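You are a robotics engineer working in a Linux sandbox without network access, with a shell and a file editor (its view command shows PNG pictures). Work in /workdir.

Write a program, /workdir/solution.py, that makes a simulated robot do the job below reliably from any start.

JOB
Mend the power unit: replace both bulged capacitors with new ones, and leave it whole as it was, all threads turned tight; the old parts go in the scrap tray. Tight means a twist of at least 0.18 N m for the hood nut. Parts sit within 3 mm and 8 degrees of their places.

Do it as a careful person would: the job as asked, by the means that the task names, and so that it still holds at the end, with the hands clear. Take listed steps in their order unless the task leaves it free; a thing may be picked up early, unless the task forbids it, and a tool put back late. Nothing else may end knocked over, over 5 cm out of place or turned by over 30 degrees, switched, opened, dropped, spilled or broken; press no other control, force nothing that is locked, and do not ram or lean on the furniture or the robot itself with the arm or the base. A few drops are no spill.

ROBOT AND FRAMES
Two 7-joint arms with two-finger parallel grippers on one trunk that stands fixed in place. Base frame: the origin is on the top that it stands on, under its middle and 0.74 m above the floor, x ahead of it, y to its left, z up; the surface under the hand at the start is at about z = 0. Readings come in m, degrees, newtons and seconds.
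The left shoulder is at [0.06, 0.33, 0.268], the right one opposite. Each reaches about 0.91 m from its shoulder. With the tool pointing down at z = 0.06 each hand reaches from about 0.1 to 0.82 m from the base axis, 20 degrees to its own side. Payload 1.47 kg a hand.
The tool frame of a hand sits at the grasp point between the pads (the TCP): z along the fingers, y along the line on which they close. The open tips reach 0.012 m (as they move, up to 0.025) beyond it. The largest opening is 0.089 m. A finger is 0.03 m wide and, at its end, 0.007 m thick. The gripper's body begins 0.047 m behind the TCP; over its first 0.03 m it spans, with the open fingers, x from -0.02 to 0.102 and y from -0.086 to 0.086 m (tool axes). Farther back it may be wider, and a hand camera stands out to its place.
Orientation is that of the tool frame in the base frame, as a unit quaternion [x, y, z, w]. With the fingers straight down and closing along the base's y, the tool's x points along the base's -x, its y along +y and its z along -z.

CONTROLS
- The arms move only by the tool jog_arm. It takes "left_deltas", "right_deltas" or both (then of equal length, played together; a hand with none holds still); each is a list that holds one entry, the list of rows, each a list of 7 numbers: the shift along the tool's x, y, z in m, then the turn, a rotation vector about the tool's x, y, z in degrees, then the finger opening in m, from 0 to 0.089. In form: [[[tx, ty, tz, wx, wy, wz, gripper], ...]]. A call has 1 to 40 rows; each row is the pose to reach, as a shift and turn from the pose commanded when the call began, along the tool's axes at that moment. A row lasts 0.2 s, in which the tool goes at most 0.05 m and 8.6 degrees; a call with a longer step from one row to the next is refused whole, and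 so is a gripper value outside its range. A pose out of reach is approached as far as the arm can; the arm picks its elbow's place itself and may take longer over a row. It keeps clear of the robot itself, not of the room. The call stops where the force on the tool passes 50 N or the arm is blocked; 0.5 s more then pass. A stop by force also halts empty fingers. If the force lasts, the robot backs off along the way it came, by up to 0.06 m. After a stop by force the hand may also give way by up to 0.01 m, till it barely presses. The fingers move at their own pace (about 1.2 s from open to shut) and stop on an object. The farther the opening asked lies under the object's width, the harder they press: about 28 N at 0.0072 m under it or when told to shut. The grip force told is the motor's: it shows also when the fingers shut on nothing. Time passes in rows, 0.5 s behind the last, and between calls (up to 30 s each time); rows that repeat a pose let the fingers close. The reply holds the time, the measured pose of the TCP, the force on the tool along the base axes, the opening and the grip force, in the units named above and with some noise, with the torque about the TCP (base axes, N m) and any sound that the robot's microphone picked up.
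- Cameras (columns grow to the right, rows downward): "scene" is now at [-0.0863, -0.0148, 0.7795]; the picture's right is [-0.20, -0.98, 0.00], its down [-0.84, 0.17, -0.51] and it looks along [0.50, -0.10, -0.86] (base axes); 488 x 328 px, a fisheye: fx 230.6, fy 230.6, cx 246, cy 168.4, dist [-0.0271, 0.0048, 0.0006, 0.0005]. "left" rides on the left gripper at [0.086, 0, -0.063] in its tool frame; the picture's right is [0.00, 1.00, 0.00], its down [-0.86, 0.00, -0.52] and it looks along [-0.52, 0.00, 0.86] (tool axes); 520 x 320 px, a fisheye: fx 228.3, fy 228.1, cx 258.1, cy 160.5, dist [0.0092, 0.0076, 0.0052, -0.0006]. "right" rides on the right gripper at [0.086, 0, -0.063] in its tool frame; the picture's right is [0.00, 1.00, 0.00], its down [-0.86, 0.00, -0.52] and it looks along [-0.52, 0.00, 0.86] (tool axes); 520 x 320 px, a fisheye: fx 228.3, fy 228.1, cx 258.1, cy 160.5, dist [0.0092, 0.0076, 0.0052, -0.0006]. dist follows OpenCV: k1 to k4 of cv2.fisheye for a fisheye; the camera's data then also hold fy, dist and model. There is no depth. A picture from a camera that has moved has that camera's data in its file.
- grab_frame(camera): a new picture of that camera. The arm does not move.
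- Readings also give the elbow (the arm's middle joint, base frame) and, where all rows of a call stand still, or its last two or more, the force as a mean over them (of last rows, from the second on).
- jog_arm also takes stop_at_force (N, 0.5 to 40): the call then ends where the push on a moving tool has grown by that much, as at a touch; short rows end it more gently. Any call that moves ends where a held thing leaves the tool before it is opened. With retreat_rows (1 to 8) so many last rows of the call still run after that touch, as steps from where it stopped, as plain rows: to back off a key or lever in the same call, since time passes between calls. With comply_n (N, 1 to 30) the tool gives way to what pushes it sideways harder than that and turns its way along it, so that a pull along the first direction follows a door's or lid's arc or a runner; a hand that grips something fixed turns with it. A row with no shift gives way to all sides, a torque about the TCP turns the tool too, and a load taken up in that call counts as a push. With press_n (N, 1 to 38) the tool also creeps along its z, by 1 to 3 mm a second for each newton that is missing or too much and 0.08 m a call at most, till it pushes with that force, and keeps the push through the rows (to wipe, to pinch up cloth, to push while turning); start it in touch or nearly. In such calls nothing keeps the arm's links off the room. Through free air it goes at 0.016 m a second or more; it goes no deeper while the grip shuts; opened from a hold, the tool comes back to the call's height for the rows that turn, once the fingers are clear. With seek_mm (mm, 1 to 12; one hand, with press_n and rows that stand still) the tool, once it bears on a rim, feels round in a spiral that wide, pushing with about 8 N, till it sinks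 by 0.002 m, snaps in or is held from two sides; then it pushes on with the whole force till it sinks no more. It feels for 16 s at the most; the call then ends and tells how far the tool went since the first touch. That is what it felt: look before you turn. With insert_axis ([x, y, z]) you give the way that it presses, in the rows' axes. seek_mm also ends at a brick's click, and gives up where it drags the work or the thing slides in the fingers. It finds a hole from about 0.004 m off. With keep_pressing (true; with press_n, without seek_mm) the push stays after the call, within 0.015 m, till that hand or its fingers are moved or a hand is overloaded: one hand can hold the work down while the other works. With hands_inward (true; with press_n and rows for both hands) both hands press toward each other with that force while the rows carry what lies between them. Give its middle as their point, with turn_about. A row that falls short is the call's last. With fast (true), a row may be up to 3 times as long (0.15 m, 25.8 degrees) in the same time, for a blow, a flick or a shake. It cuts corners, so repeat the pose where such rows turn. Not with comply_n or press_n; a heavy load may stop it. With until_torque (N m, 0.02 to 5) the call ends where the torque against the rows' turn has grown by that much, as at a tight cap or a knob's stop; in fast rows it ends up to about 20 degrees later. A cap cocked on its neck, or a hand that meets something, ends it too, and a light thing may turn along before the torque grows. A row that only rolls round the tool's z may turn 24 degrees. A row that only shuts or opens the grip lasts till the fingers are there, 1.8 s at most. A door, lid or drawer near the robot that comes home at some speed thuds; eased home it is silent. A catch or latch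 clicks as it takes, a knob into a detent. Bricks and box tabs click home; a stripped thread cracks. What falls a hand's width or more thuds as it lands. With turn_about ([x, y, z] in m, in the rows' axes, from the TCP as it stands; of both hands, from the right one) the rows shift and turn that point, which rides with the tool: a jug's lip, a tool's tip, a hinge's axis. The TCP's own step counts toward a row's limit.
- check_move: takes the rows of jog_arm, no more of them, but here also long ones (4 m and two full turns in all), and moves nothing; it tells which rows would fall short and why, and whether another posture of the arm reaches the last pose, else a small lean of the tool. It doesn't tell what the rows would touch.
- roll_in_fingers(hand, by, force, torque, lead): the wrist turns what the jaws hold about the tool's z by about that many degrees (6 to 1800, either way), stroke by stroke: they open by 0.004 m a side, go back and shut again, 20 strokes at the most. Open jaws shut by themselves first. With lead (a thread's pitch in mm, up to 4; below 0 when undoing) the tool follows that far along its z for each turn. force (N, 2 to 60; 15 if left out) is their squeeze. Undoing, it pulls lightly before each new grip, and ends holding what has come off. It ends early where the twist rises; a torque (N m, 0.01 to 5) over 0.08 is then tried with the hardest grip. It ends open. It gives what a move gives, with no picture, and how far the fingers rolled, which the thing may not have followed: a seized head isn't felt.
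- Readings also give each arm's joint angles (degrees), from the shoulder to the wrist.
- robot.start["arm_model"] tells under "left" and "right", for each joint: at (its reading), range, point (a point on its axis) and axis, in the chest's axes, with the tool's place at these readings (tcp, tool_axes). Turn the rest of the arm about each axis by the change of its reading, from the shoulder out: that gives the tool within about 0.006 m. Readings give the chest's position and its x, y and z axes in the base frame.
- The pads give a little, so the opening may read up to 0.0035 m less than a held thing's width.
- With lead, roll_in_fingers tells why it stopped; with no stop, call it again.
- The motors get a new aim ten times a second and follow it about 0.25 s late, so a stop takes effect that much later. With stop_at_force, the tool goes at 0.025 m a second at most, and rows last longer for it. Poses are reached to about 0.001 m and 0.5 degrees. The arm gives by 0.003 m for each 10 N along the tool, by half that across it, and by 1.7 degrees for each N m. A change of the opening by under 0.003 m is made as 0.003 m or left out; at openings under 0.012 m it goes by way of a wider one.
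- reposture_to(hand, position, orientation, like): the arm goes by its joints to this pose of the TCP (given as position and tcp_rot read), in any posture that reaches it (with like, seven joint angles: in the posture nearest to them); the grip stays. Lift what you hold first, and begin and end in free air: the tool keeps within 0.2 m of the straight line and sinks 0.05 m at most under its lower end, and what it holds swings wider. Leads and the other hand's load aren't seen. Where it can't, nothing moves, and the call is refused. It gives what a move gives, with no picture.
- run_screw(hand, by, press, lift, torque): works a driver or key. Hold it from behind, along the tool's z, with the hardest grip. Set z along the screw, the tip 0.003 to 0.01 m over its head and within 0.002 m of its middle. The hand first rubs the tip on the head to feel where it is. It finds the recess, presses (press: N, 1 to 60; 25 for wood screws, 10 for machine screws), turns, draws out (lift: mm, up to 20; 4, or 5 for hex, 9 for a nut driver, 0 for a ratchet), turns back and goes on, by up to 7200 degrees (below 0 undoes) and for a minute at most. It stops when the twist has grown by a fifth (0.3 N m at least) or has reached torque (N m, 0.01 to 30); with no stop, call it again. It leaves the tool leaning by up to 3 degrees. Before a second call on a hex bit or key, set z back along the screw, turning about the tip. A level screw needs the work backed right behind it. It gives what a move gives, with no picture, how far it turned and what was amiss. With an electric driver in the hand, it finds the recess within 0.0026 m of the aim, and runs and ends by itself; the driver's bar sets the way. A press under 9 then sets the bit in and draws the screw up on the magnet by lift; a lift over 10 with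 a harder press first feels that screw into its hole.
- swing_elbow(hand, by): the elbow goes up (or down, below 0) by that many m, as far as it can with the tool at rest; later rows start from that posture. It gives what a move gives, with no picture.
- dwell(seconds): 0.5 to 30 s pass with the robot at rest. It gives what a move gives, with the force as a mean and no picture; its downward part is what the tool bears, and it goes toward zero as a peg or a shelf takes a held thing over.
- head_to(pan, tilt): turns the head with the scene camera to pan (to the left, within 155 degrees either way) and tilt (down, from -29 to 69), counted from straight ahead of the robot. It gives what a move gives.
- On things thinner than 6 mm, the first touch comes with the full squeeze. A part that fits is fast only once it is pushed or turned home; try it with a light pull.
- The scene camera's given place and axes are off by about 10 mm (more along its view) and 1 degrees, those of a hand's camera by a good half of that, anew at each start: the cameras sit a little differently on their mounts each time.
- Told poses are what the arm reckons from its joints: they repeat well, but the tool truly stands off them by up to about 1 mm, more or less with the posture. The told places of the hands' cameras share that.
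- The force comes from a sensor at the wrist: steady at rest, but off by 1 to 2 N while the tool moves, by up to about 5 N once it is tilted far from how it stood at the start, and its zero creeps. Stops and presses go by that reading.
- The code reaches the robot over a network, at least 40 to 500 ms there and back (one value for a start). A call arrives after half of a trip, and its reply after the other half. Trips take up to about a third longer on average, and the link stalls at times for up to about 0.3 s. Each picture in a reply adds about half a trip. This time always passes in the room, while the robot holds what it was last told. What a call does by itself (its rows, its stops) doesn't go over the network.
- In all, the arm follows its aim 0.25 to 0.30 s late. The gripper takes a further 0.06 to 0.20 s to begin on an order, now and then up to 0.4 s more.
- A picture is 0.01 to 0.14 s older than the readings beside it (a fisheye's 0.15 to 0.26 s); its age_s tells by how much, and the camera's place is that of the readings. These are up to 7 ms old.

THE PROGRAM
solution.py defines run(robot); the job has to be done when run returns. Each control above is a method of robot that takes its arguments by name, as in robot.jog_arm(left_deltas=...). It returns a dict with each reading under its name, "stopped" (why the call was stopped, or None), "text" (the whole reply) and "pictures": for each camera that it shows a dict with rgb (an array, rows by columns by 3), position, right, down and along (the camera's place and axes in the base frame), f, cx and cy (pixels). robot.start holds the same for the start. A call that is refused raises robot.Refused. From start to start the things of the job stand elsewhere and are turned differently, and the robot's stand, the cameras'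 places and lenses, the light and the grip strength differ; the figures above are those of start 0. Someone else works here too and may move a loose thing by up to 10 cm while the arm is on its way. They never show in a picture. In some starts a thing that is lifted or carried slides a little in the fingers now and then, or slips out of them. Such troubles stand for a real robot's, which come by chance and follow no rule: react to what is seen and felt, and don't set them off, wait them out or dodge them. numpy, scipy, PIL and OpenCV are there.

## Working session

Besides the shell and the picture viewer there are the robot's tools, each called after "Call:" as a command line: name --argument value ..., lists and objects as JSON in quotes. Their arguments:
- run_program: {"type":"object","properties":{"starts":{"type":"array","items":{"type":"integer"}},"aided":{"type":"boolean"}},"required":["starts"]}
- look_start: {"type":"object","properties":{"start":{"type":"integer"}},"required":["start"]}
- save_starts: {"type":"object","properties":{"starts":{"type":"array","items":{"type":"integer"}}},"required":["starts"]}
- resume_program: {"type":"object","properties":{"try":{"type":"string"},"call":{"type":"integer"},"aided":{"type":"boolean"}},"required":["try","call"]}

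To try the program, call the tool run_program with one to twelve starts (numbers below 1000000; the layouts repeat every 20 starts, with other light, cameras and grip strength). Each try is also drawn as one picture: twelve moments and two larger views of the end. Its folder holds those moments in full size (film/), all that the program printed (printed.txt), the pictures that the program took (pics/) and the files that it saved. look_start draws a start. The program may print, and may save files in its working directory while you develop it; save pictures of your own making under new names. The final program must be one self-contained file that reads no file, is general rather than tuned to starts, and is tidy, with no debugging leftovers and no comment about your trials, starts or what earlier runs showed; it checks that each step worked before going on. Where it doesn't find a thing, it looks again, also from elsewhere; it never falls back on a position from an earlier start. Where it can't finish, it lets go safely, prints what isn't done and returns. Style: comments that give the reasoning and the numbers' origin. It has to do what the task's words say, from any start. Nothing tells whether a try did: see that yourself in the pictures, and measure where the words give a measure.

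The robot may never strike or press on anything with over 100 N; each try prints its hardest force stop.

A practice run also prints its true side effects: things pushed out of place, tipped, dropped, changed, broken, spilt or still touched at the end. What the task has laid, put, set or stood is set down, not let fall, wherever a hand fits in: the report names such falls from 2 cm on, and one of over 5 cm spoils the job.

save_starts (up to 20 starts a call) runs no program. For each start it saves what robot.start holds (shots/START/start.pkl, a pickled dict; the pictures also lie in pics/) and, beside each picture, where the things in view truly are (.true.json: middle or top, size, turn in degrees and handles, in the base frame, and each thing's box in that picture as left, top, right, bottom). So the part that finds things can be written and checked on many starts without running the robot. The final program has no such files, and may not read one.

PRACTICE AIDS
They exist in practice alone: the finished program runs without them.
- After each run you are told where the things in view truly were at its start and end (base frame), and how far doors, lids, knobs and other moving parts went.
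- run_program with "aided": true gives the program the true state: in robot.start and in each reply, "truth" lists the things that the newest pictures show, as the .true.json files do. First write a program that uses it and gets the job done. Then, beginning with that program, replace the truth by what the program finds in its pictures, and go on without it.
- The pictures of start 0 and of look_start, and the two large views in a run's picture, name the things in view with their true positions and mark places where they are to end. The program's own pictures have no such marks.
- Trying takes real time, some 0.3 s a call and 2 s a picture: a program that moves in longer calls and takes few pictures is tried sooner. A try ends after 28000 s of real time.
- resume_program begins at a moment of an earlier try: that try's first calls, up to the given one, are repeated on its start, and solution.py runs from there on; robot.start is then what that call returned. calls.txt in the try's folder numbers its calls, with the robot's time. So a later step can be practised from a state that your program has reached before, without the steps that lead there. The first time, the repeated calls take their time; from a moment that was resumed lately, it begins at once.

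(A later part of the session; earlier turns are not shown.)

View /workdir/view/a.png

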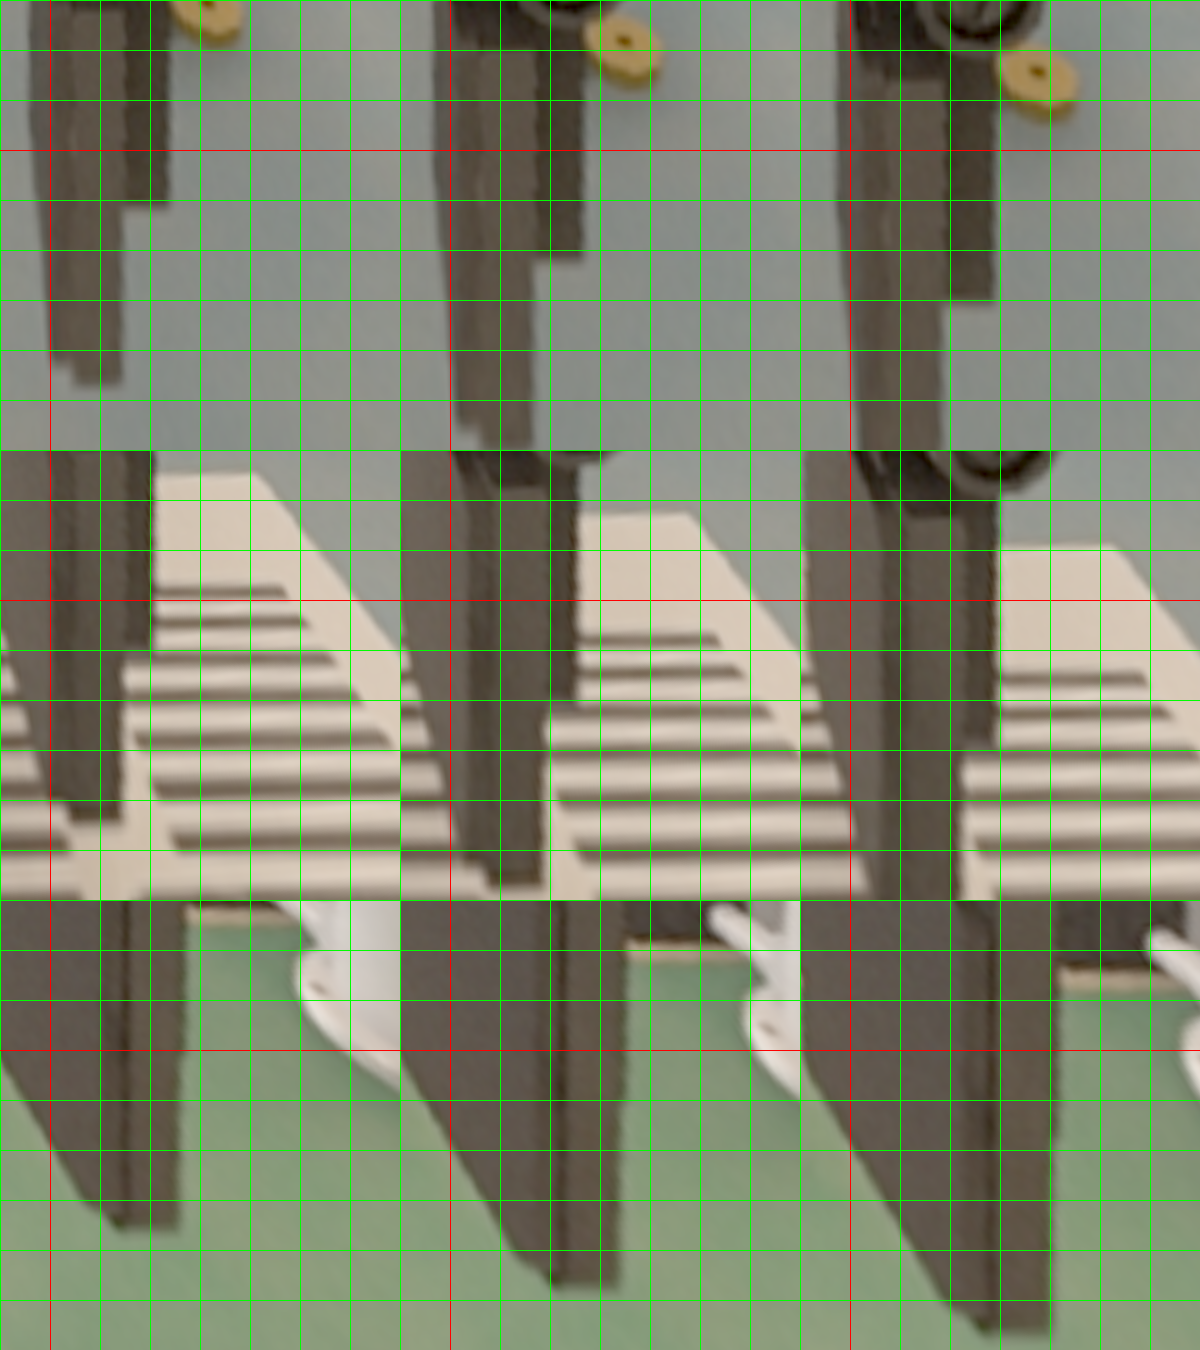

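```bash
cd /workdir/src; wc -l *.py; cat s1_base.py s2_vision.py
```

```text
     1 d_all.py
    23 d_drop.py
    24 d_fault.py
     1 d_open.py
     9 d_spare.py
    28 d_t.py
    19 d_x.py
    81 hooks.py
    98 s1_base.py
   455 s2_vision.py
   181 s3_arm.py
   218 s4_hand.py
  1079 s5_job.py
    13 s6_run.py
  2230 total
"""Mend the power unit: swap its two bulged capacitors for the spares and close it again.

The left hand does the work and its camera does the seeing.  Lengths are in m, angles in
degrees, forces in N.  Sizes of parts were measured in rectified pictures and by touch.
"""
from collections import namedtuple
from functools import lru_cache

import cv2
import numpy as np
from scipy.optimize import least_squares, minimize
from scipy.spatial.transform import Rotation

# ---------------------------------------------------------------------------- the parts

MAT_Z = 0.008                    # top of the job board; the table round it is at 0
BASE_Z = 0.025                   # rim of the unit's base
BOARD_Z = 0.026                  # circuit board, on which the capacitors and the hood stand
BAR_Z = 0.075                    # top of the clamp bar in its place
HOOD_Z = 0.077                   # top of the hood in its place
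STUD_Z = 0.092                   # tips of the two studs
HOLDER_Z = 0.024                 # top of the wooden holder for spares
TRAY_Z, TRAY_FLOOR_Z = 0.032, 0.012
LEAFLET_X = 0.14                 # the leaflet's foot is this far behind the unit's middle
STUDS = (0.098, -0.098)          # along the unit from its middle, like the sockets
SOCKETS = (-0.066, -0.022, 0.022, 0.066)
HOLES = (-0.035, 0.035)          # along the holder from its middle
CAP_R, CAP_H, PIN_H = 0.0125, 0.040, 0.007
STRIPE = 27.5                    # the pale polarity stripe spans this angle to either side
NUT_R, NUT_H, PITCH = 0.013, 0.013, 0.001
DISC_H = 0.010                   # of a nut's knurled disc; the rest of its height is a collar below
BAR_H, HOOD_H = 0.008, 0.051
REACH_OF_TIPS = 0.025            # of the fingers beyond the grasp point, at the openings used here


def finger_thickness(up):
    """Of a finger with its links, that far up from its tip."""
    return np.interp(up, [0, 0.015, 0.035, 0.045, 0.06], [0.007, 0.010, 0.012, 0.025, 0.040])


# ---------------------------------------------------------------------------- geometry

def turn(axis, degrees):
    return Rotation.from_euler(axis, degrees, degrees=True).as_matrix()


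def wrap(degrees, period=360):
    return (degrees + period / 2) % period - period / 2


def heading(vector):
    return np.degrees(np.arctan2(vector[1], vector[0]))


def apart(a, b):
    """Distance on the level."""
    return np.hypot(a[0] - b[0], a[1] - b[1])


def at_height(point, z):
    return np.array([point[0], point[1], z])


class Pose:
    """A place and an orientation; calling it takes local points to the outer frame."""

    def __init__(self, p=(0, 0, 0), R=np.eye(3)):
        self.p, self.R = np.array(p, float), R

    def __call__(self, points):
        return self.p + np.asarray(points, float) @ self.R.T

    def __matmul__(self, other):
        return Pose(self(other.p), self.R @ other.R)

    def local(self, points):
        return (np.asarray(points, float) - self.p) @ self.R

    def inverse(self):
        return Pose(-self.p @ self.R, self.R.T)

    def nudged(self, step):
        """Shifted by step[:3] in the outer frame, turned by step[3:] about its own axes."""
        return Pose(self.p + step[:3], self.R @ Rotation.from_rotvec(step[3:], degrees=True).as_matrix())

    @property
    def yaw(self):
        return heading(self.R[:, 0])


def level(point, z, yaw):
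    return Pose(at_height(point, z), turn('z', yaw))


def turned_to(pose, yaw):
    """Turned about its own z, which is taken to be near upright."""
    return pose @ Pose(R=turn('z', yaw - pose.yaw))

# ---------------------------------------------------------------------------- shapes
# A shape lists the edges that an eye at a given place sees of a part, as short pieces in the
# part's own frame.  Seen from the eye, each piece has the higher "tone" on its left; the tone
# is a mix of red, green and blue that sets the part off from what lies round it.

Shape = namedtuple('Shape', 'edges tone size')
PALE, WARM, RED = (0.3, 0.4, 0.3), (0.7, 0.6, -1.0), (1.2, -1.2, 0.0)


def chop(corners, step, closed=True):
    """The line through the corners, cut into pieces no longer than step."""
    corners = np.asarray(corners, float)
    starts, ends = (corners, np.roll(corners, -1, 0)) if closed else (corners[:-1], corners[1:])
    counts = np.maximum(np.ceil(np.linalg.norm(ends - starts, axis=1) / step), 1).astype(int)
    side = np.repeat(np.arange(len(starts)), counts)
    index = np.arange(len(side)) - np.repeat(np.cumsum(counts) - counts, counts)
    shares = (index[:, None] + [0, 1]) / counts[side, None]
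    return starts[side, None] + shares[..., None] * (ends - starts)[side, None]


def circle(radius, z, y=0.0, count=24):
    angles = np.arange(count) * 2 * np.pi / count
    return np.column_stack([radius * np.cos(angles), y + radius * np.sin(angles), np.full(count, z)])


def rectangle(half_x, half_y, z, x=0.0, y=0.0):
    return np.array([[x + half_x, y + half_y, z], [x - half_x, y + half_y, z],
                     [x - half_x, y - half_y, z], [x + half_x, y - half_y, z]])


def lattice(half_x, half_y):
    x, y = np.meshgrid(np.arange(-half_x, half_x, 0.002), np.arange(-half_y, half_y, 0.002))
    return np.dstack([x, y, 0 * x])


def silhouette(top, depth, eye, step):
    """Outline, as the eye sees it, of the convex prism that reaches depth below the face top."""
    corners = np.vstack([top, top - [0, 0, depth]])
    ahead = corners.mean(0) - eye
    across = np.cross(ahead, np.eye(3)[np.argmin(np.abs(ahead))])
    seen = (corners - eye) @ np.column_stack([across, np.cross(across, ahead), ahead])
    flat = (seen[:, :2] / seen[:, 2:] * 1000).astype(np.float32)
    return chop(corners[cv2.convexHull(flat, returnPoints=False).ravel()], step)


def sunk(pieces):
    """The same edges with the lower tone inside: a hole, a slot or a dark body."""
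    return pieces[:, ::-1]


# Four groups of eight vent slots; the origin is the middle of the hood's top.
VENTS = np.vstack([sunk(chop(rectangle(0.0212, 0.0012, 0, x, y + 0.00636 * (k - 3.5)), 0.011))
                   for x in (-0.0288, 0.0288) for y in (-0.0617, 0.0617) for k in range(8)])


def hood_edges(eye):
    return np.vstack([VENTS, chop(rectangle(0.063, 0.114, 0), 0.012)])


def base_edges(eye):
    """The open unit: the rim of its base, and the board but for the side of the heat sink."""
    return np.vstack([chop(rectangle(0.0688, 0.1217, 0), 0.005), chop(rectangle(0.058, 0.108, 0), 0.005, closed=False)])


def bar_edges(eye):
    outline = silhouette(rectangle(0.008, 0.107, 0), BAR_H, eye, 0.004)
    ends = outline[np.ptp(outline[:, :, 1], axis=1) < 0.001]
    parts = [outline, ends, ends]                                       # only they tell its place lengthwise
    for y in STUDS:
        # One sees through a hole between the near half of its top rim and the far half of
        # its lower rim, but only when looking down steeply.
        towards = eye - [0, y, 0]
        if np.hypot(*towards[:2]) < 0.6 * towards[2]:
            for z, side in ((0, 1), (-BAR_H, -1)):
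                rim = chop(circle(0.004, z, y, 16), 0.004)
                parts.append(sunk(rim[side * (rim.mean(1) - [0, y, z]) @ towards > 0]))
    return np.vstack(parts)


def nut_edges(eye):
    """The origin is the middle of its top.  The collar shows only from the side."""
    disc = silhouette(circle(0.0136, 0), DISC_H, eye, 0.004)            # over the knurl
    if eye[2] > 0.4 * np.linalg.norm(eye):
        return np.vstack([disc, sunk(chop(circle(0.003, 0, count=8), 0.004))])
    collar = silhouette(circle(0.007, -DISC_H), NUT_H - DISC_H, eye, 0.004)
    return np.vstack([disc, collar[collar[:, :, 2].mean(1) < -DISC_H - 0.001]])


def hole_edges(eye):
    return sunk(chop(circle(0.00825, 0, count=16), 0.004))


def holder_edges(eye):
    body = silhouette(rectangle(0.018, 0.053, 0), HOLDER_Z - MAT_Z, eye, 0.004)
    return np.vstack([body] + [hole_edges(eye) + [0, y, 0] for y in HOLES])


def tray_edges(eye):
    rim = np.vstack([circle(0.010, 0, count=12) + corner for corner in rectangle(0.038, 0.055, 0)])
    return silhouette(rim, TRAY_Z - MAT_Z, eye, 0.006)


def cap_marks(eye):
    """The pale stripe (towards x) and the bare top (towards z); the origin is the body's middle."""
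    angles = np.radians(np.linspace(-STRIPE, STRIPE, 5))
    arc = np.column_stack([CAP_R * np.cos(angles), CAP_R * np.sin(angles), np.full(5, 0.0012 - CAP_H / 2)])
    stripe = chop(np.vstack([arc, arc[::-1] * [1, 1, -1]]), 0.004)
    middles = stripe.mean(1)
    sight = (eye - middles) / np.linalg.norm(eye - middles, axis=1, keepdims=True)
    parts = [stripe[(middles * sight)[:, :2].sum(1) > 0.2 * CAP_R]]
    if eye[2] - CAP_H / 2 > 0.35 * np.linalg.norm(eye):
        parts.append(chop(circle(0.01065, CAP_H / 2), 0.004))
    return np.vstack(parts)


def cap_edges(eye):
    body = sunk(silhouette(circle(0.0123, CAP_H / 2), CAP_H, eye, 0.004))
    middles = body.mean(1)
    on_stripe = np.abs(heading(middles.T)) < STRIPE + 10
    return np.vstack([body[~on_stripe], cap_marks(eye)])


HOOD = Shape(hood_edges, PALE, 0.135)
BASE = Shape(base_edges, WARM, 0.145)
BAR = Shape(bar_edges, RED, 0.128)
NUT = Shape(nut_edges, WARM, 0.028)
HOLDER = Shape(holder_edges, WARM, 0.088)       # with what may stand in it
HOLE = Shape(hole_edges, WARM, 0.012)
TRAY = Shape(tray_edges, WARM, 0.100)
CAP = Shape(cap_edges, PALE, 0.040)
HELD_CAP = Shape(cap_marks, PALE, 0.040)       # the dark fingers hide the body's outline


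def lying(towards, roll=0):
    """A capacitor on its side, its top pointing to the given heading; stripe up at roll 0."""
    return turn('z', towards + 180) @ turn('y', -90) @ turn('z', roll)


# ---------------------------------------------------------------------------- seeing

Match = namedtuple('Match', 'pose quality evidence')
FAINT = 0.04                     # tone step per pixel, over brightness, that is half an edge


def best_of(matches):
    return max(matches, key=lambda match: match.evidence)


def preferring(likely, other):
    """The match that is likely beforehand, unless the other fits clearly better."""
    return other if other.quality > likely.quality + 0.1 else likely


def sample(image, pixels):
    """Values of the image between its pixels; it is drawn out past its border, which so is no edge."""
    flat = np.asarray(pixels, np.float32).reshape(-1, pixels.shape[-2], 2)
    values = cv2.remap(image, flat, None, cv2.INTER_CUBIC, borderMode=cv2.BORDER_REPLICATE)
    return values.reshape(pixels.shape[:-1] + image.shape[2:])


def slopes(rgb, tone):
    """Gradient of a tone, relative to the brightness there so that shade does not matter."""
    smooth = cv2.GaussianBlur(rgb, (0, 0), 0.7)
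    plane = smooth @ np.float32(tone)
    light = cv2.GaussianBlur(rgb.max(2), (0, 0), 3) + 12
    return np.dstack([cv2.Sobel(plane, cv2.CV_32F, 1, 0), cv2.Sobel(plane, cv2.CV_32F, 0, 1)]) / (8 * light[..., None])


def saturate(gradient):
    """Keeps an edge's direction and caps its strength, so that no one edge outvotes the rest."""
    return gradient / np.sqrt((gradient ** 2).sum(-1, keepdims=True) + FAINT ** 2)


class View:
    """One picture of the hand's fisheye camera, with the tool's pose when it was taken."""

    def __init__(self, picture, tool, mount, opening):
        self.lens, self.rgb = picture, picture['rgb'].astype(np.float32)
        self.tool, self.eye, self.opening = tool, tool @ mount, opening
        self.gradients = {}

    def pixels(self, points):
        ray = self.eye.local(points)
        radius = np.hypot(ray[..., 0], ray[..., 1]) + 1e-12
        angle = np.arctan2(radius, ray[..., 2])
        scale = angle * np.polyval([*self.lens['dist'][::-1], 1], angle ** 2) / radius
        return ray[..., :2] * scale[..., None] * [self.lens['f'], self.lens['fy']] + [self.lens['cx'], self.lens['cy']]

    def shows(self, points):
        """Which points are in the picture and not behind a finger."""
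        pixels = self.pixels(points)
        seen = np.all((pixels > 4) & (pixels < np.subtract(self.rgb.shape[1::-1], 5)), -1)
        eye = self.tool.local(self.eye.p)
        sight = self.tool.local(points) - eye
        for x in (0.015, 0.005, -0.005, -0.015):                        # slices through the fingers
            share = (x - eye[0]) / np.minimum(sight[..., 0], -1e-9)
            beside = np.abs(eye[1] + share * sight[..., 1]) - self.opening / 2
            up = REACH_OF_TIPS - eye[2] - share * sight[..., 2]
            seen &= (share > 1) | (up < -0.002) | (beside < -0.001) | (beside > finger_thickness(up) + 0.002)
        return seen

    def colours(self, points):
        return sample(self.rgb, self.pixels(points))

    def gradient(self, tone):
        if tone not in self.gradients:
            self.gradients[tone] = slopes(self.rgb, tone)
        return self.gradients[tone]

    def plan(self, centre, half, step):
        """The level plane through centre as seen from above: x to the right, y upward."""
        offsets = np.arange(-half, half + 1) * step
        x, y = np.meshgrid(offsets, -offsets)
        return self.colours(centre + np.dstack([x, y, 0 * x]))


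def left_normals(ends):
    """Normals, as long as the pieces, of pieces given in picture coordinates (rows downward)."""
    run = ends[:, 1] - ends[:, 0]
    return np.column_stack([run[:, 1], -run[:, 0]])


def search(view, shape, centre, reach, turns):
    """Slides the shape's edges over the level plane through centre, in each of the turns.

    Returns the placements within reach of centre that beat their neighbours, best first."""
    height = view.eye.p[2] - centre[2]
    step = np.linalg.norm(view.eye.p - centre) / view.lens['f']         # about one pixel
    half, slide = int(shape.size / step), int(reach / step) + 1
    field = saturate(slopes(view.plan(centre, half + slide, step), shape.tone))
    field = cv2.GaussianBlur(field, (0, 0), 0.8)
    scores, lengths = [], []
    for R in turns:
        pose = Pose(centre, R)
        rays = pose(shape.edges(pose.local(view.eye.p))) - view.eye.p
        ends = (view.eye.p + rays * height / -rays[..., 2:] - centre)[..., :2] * [1, -1] / step
        normals = left_normals(ends)
        cells = np.clip(np.rint(ends.mean(1)).astype(int) + half, 0, 2 * half)
        kernel = np.zeros((2 * half + 1, 2 * half + 1, 2), np.float32)
        np.add.at(kernel, (cells[:, 1], cells[:, 0]), normals)
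        lengths.append(np.linalg.norm(normals, axis=1).sum() + 1e-9)
        # Turns show different amounts of edge: prefer the one that explains the most of them.
        scores.append(cv2.matchTemplate(field, kernel, cv2.TM_CCORR) - np.float32(0.25 * lengths[-1]))
    best, which = np.max(scores, 0), np.argmax(scores, 0)
    rows, columns = np.nonzero(best == cv2.dilate(best, np.ones((int(0.02 / step) | 1,) * 2)))
    peaks = sorted(zip(best[rows, columns], rows, columns), reverse=True)[:4]
    return [Match(Pose(centre + np.array([column - slide, slide - row, 0]) * step, turns[which[row, column]]),
                  score / lengths[which[row, column]] + 0.25, score) for score, row, column in peaks]


def trace(view, shape, pose, reach):
    """For each piece of edge in view, finds the steepest step of tone within reach (pixels).

    Returns the pieces' middles (own frame), normals and lengths (pixels), where along the
    normal the step lies, and how well the picture agrees with the edge as it is placed now."""
    pieces = shape.edges(pose.local(view.eye.p))
    pieces = pieces[view.shows(pose(pieces.mean(1)))]
    if not len(pieces):
        return None
    middles = pieces.mean(1)
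    normals = left_normals(view.pixels(pose(pieces)))
    lengths = np.linalg.norm(normals, axis=1) + 1e-9
    normals /= lengths[:, None]
    offsets = np.arange(-reach, reach + 0.01, 0.125)
    spots = view.pixels(pose(middles))[:, None] + offsets[:, None] * normals[:, None]
    gradient = sample(view.gradient(shape.tone), spots)
    steepness = np.einsum('ijk,ik->ij', gradient, normals)
    peak = steepness.argmax(1)
    rows = np.arange(len(peak))
    agreement = np.einsum('ijk,ik->ij', saturate(gradient), normals)
    found = np.clip(agreement[rows, peak], 0, 1) * (peak > 0) * (peak < len(offsets) - 1)
    goals = (spots[rows, peak] * normals).sum(1)
    return middles, normals, lengths, goals, found, agreement[:, len(offsets) // 2]


def fit(views, shape, guess, shift=0.01, rise=0.0, tilt=0.0, spin=20.0):
    """Moves the guess until the shape's edges lie on those of the pictures.

    shift, rise, tilt and spin (about the part's own z) say how far the guess may be off."""
    slack = np.maximum([shift, shift, rise, tilt, tilt, spin], 1e-7)
    step = np.zeros(6)
    for reach in (3.0, 2.0, 1.5, 1.5):
        traces = [(view, trace(view, shape, guess.nudged(step * slack), reach)) for view in views]
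        traces = [(view, found) for view, found in traces if found]

        def misfit(step):
            pose = guess.nudged(step * slack)
            return np.concatenate([step] + [((view.pixels(pose(middles)) * normals).sum(1) - goals) * found
                                            * np.sqrt(np.minimum(lengths, 6) / 2)
                                            for view, (middles, normals, lengths, goals, found, _) in traces])

        step = least_squares(misfit, step, loss='soft_l1', f_scale=0.5, max_nfev=6).x
    pose = guess.nudged(step * slack)
    traces = [found for found in (trace(view, shape, pose, 0.125) for view in views) if found]
    lengths = np.concatenate([[0]] + [found[2] for found in traces])
    agreement = np.concatenate([[0]] + [found[5] for found in traces])
    whole = sum(np.linalg.norm(left_normals(view.pixels(pose(shape.edges(pose.local(view.eye.p))))), axis=1).sum()
                for view in views)
    # Edges outside the picture count half against the match, so that a sliver cannot pass.
    quality = lengths @ agreement / max((lengths.sum() + whole) / 2, 1)
    return Match(pose, quality, lengths @ (agreement - 0.4))


def refine(view, shape, guess):
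    """Fits a shape that is expected within 12 mm and 8 degrees of the guess, at its height."""
    turns = [guess.R @ turn('z', angle) for angle in range(-8, 9, 2)]
    return fit([view], shape, search(view, shape, guess.p, 0.012, turns)[0].pose)


def triangulate(views, shape, guess):
    """Fits a shape to several views, its height being unsure along the first one's line of sight."""
    sight = (guess.p - views[0].eye.p) / (guess.p[2] - views[0].eye.p[2])
    return best_of(fit(views, shape, Pose(guess.p + rise * sight, guess.R), rise=0.004) for rise in np.linspace(-0.008, 0.008, 5))


def scan(view, shape, centre, span, turns):
    """Rough placements within span of centre, best first.

    A part with some height looks different from place to place, so the area goes by tiles."""
    count = int(np.ceil(span / (1.2 * shape.size)))
    offsets = (np.arange(count) * 2 + 1 - count) * span / count
    tiles = [centre + [x, y, 0] for x in offsets for y in offsets]
    return sorted((match for tile in tiles if view.shows(tile + rectangle(*[span / count / 2] * 2, 0)).any()
                   for match in search(view, shape, tile, span / count, turns)), key=lambda match: -match.evidence)


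def pins_show(views, cap, end):
    """How clearly thin bright lines stand out beyond one end (-1 or 1) of a lying capacitor.

    Blue is used because the pins are bright in it and the wood and the tray are not."""
    clearest = 0.0
    for view in views:
        if end * cap.local(view.eye.p)[2] < -0.045:                     # the body hides that end
            continue
        side = np.cross(cap.R[:, 2], view.eye.p - cap.p)
        side /= np.linalg.norm(side)
        beyond = end * (CAP_H / 2 + np.linspace(0.002, 0.006, 5))
        points = cap.p + beyond[:, None, None] * cap.R[:, 2] + np.linspace(-0.009, 0.009, 37)[:, None] * side
        profile = view.colours(points)[..., 2].mean(0, keepdims=True)
        lines = cv2.morphologyEx(profile, cv2.MORPH_TOPHAT, np.ones((1, 9)))
        clearest = max(clearest, lines.max() / (profile.mean() + 12))
    return clearest


def collar_shows(view, nut):
    """How sharply, in a slanting view, a collar breaks the smooth face that a flat nut turns up."""
    face = nut(np.vstack([circle(radius, 0) for radius in (0.006, 0.007, 0.008, 0.009)]))
    steep = np.linalg.norm(sample(view.gradient(WARM), view.pixels(face)), axis=-1)
    return np.percentile(steep, 85) / FAINT


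def brown_share(views, points, normals):
    """Of those points of a surface that face an eye."""
    brown = []
    for view in views:
        sight = view.eye.p - points
        facing = (sight * normals).sum(1) > 0.4 * np.linalg.norm(sight, axis=1)
        red, _, blue = view.colours(points).T
        brown.extend((red > 1.8 * blue + 8)[facing & view.shows(points)])
    return np.mean(brown) if brown else 0.0


def stained(views, cap):
    """Share of a capacitor's top that is brown from leaking: 0.6 if it is bulged, else none."""
    top = np.vstack([circle(radius, CAP_H / 2) for radius in (0.003, 0.005, 0.007, 0.0085)])
    return brown_share(views, cap(top), cap.R[:, 2])


def streaked(views, cap):
    """The like for all of it, whichever end is its top: 0.12 to 0.36 if bulged, else under 0.03."""
    side = np.vstack([circle(CAP_R, z) for z in np.linspace(-0.018, 0.018, 13)])
    ends = np.vstack([circle(radius, end * CAP_H / 2) for radius in (0.004, 0.008) for end in (-1, 1)])
    normals = np.vstack([side * [1, 1, 0] / CAP_R, np.sign(ends * [0, 0, 1])])
    return brown_share(views, cap(np.vstack([side, ends])), normals @ cap.R.T)


def stripe_heading(views, cap):
    """Which way a standing capacitor's stripe faces; if no view shows it, away from them all."""
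    ring = circle(CAP_R, 0, count=120)
    skin = cap.p + ring + np.linspace(-0.012, 0.012, 5)[:, None, None] * cap.R[:, 2]
    votes = np.zeros(len(ring))
    for view in views:
        sight = view.eye.p - skin
        facing = view.shows(skin) & ((sight * ring).sum(-1) > 0.15 * CAP_R * np.linalg.norm(sight, axis=-1))
        if facing.any():
            # The stripe is over twice as bright as the body, which is most of what is seen.
            bright = view.colours(skin).min(-1)
            votes += (facing * np.clip(bright / (np.percentile(bright[facing], 25) + 5) - 1.5, -0.5, 0.5)).sum(0)
    angles = heading(ring.T)
    gaps = np.abs(wrap(angles[:, None] - angles))
    return angles[np.argmax(((gaps < STRIPE) + 0.02 * (1 - gaps / 180)) @ votes)]


def covered(view, place, half_x, half_y):
    """Share of a rectangle on the tray's floor where something hides its yellow."""
    red, green, blue = view.colours(place(lattice(half_x, half_y))).T
    return np.mean(np.minimum(red, 1.25 * green) < 2 * blue + 8)


def plain(view, place, half_x, half_y):
    """Whether the picture shows a level rectangle whole and without a sharp edge in it."""
    points = place(lattice(half_x, half_y))
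    if not view.shows(points).all():
        return False
    steep = [np.linalg.norm(sample(view.gradient(tone), view.pixels(points)), axis=-1) for tone in (PALE, WARM)]
    return np.count_nonzero(np.maximum(*steep) > 1.5 * FAINT) < 5


def camera_pose(picture):
    u, _, vt = np.linalg.svd(np.column_stack([picture['right'], picture['down'], picture['along']]))
    return Pose(picture['position'], u @ vt)


def told_seat(tools, cameras):
    """Where the told camera sits on the told tool, and the offset between the two kinds of reading.

    The offset, about 1 mm, stays put in the base frame; so turning the hand tells the two apart."""
    terms = np.vstack([np.hstack([tool.R, np.eye(3, 2)]) for tool in tools])
    x = np.linalg.lstsq(terms, np.concatenate([camera.p - tool.p for tool, camera in zip(tools, cameras)]), rcond=None)[0]
    R = Rotation.from_matrix([tool.R.T @ camera.R for tool, camera in zip(tools, cameras)]).mean().as_matrix()
    return Pose(x[:3], R), Pose([*x[3:], 0])


def calibrate(views, mount, hood):
    """The camera's true seat on the hand and the hood's pose, from several views of the hood.

    The told seat is off by some millimetres, more than a pin's or a stud's play.  The hood's
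    vents make a sharp pattern, and only the true seat lets all views agree on where it is."""
    marks = rectangle(0.05, 0.085, 0)
    for doubt in (0.02, 0.01, 0.0):                                     # of the camera's height
        views = [View(view.lens, view.tool, mount, view.opening) for view in views]
        seen = []
        for view in views:
            rough = [search(view, HOOD, hood.p + [0, 0, rise], 0.025, [hood.R @ turn('z', a) for a in (-2, 0, 2)])[0]
                     for rise in np.arange(-doubt, doubt + 0.001, 0.01)]
            match = best_of(fit([view], HOOD, guess.pose, rise=0.02, tilt=3) for guess in rough)
            if match.quality > 0.4:
                seen.append((view, view.pixels(match.pose(marks))))
        if len(seen) < 4:
            return mount, hood, np.inf

        def solution(x):
            return mount.nudged(x[:6] * np.repeat([0.001, 1], 3)), hood.nudged([x[6] / 1000, x[7] / 1000, 0, 0, 0, x[8]])

        def misfit(x):
            seat, place = solution(x)
            for view, _ in seen:
                view.eye = view.tool @ seat
            return np.concatenate([(view.pixels(place(marks)) - pixels).ravel() for view, pixels in seen])

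        result = least_squares(misfit, np.zeros(9), loss='soft_l1', f_scale=0.5)
        mount, hood = solution(result.x)
    return mount, hood, np.sqrt(np.mean(result.fun ** 2))
```

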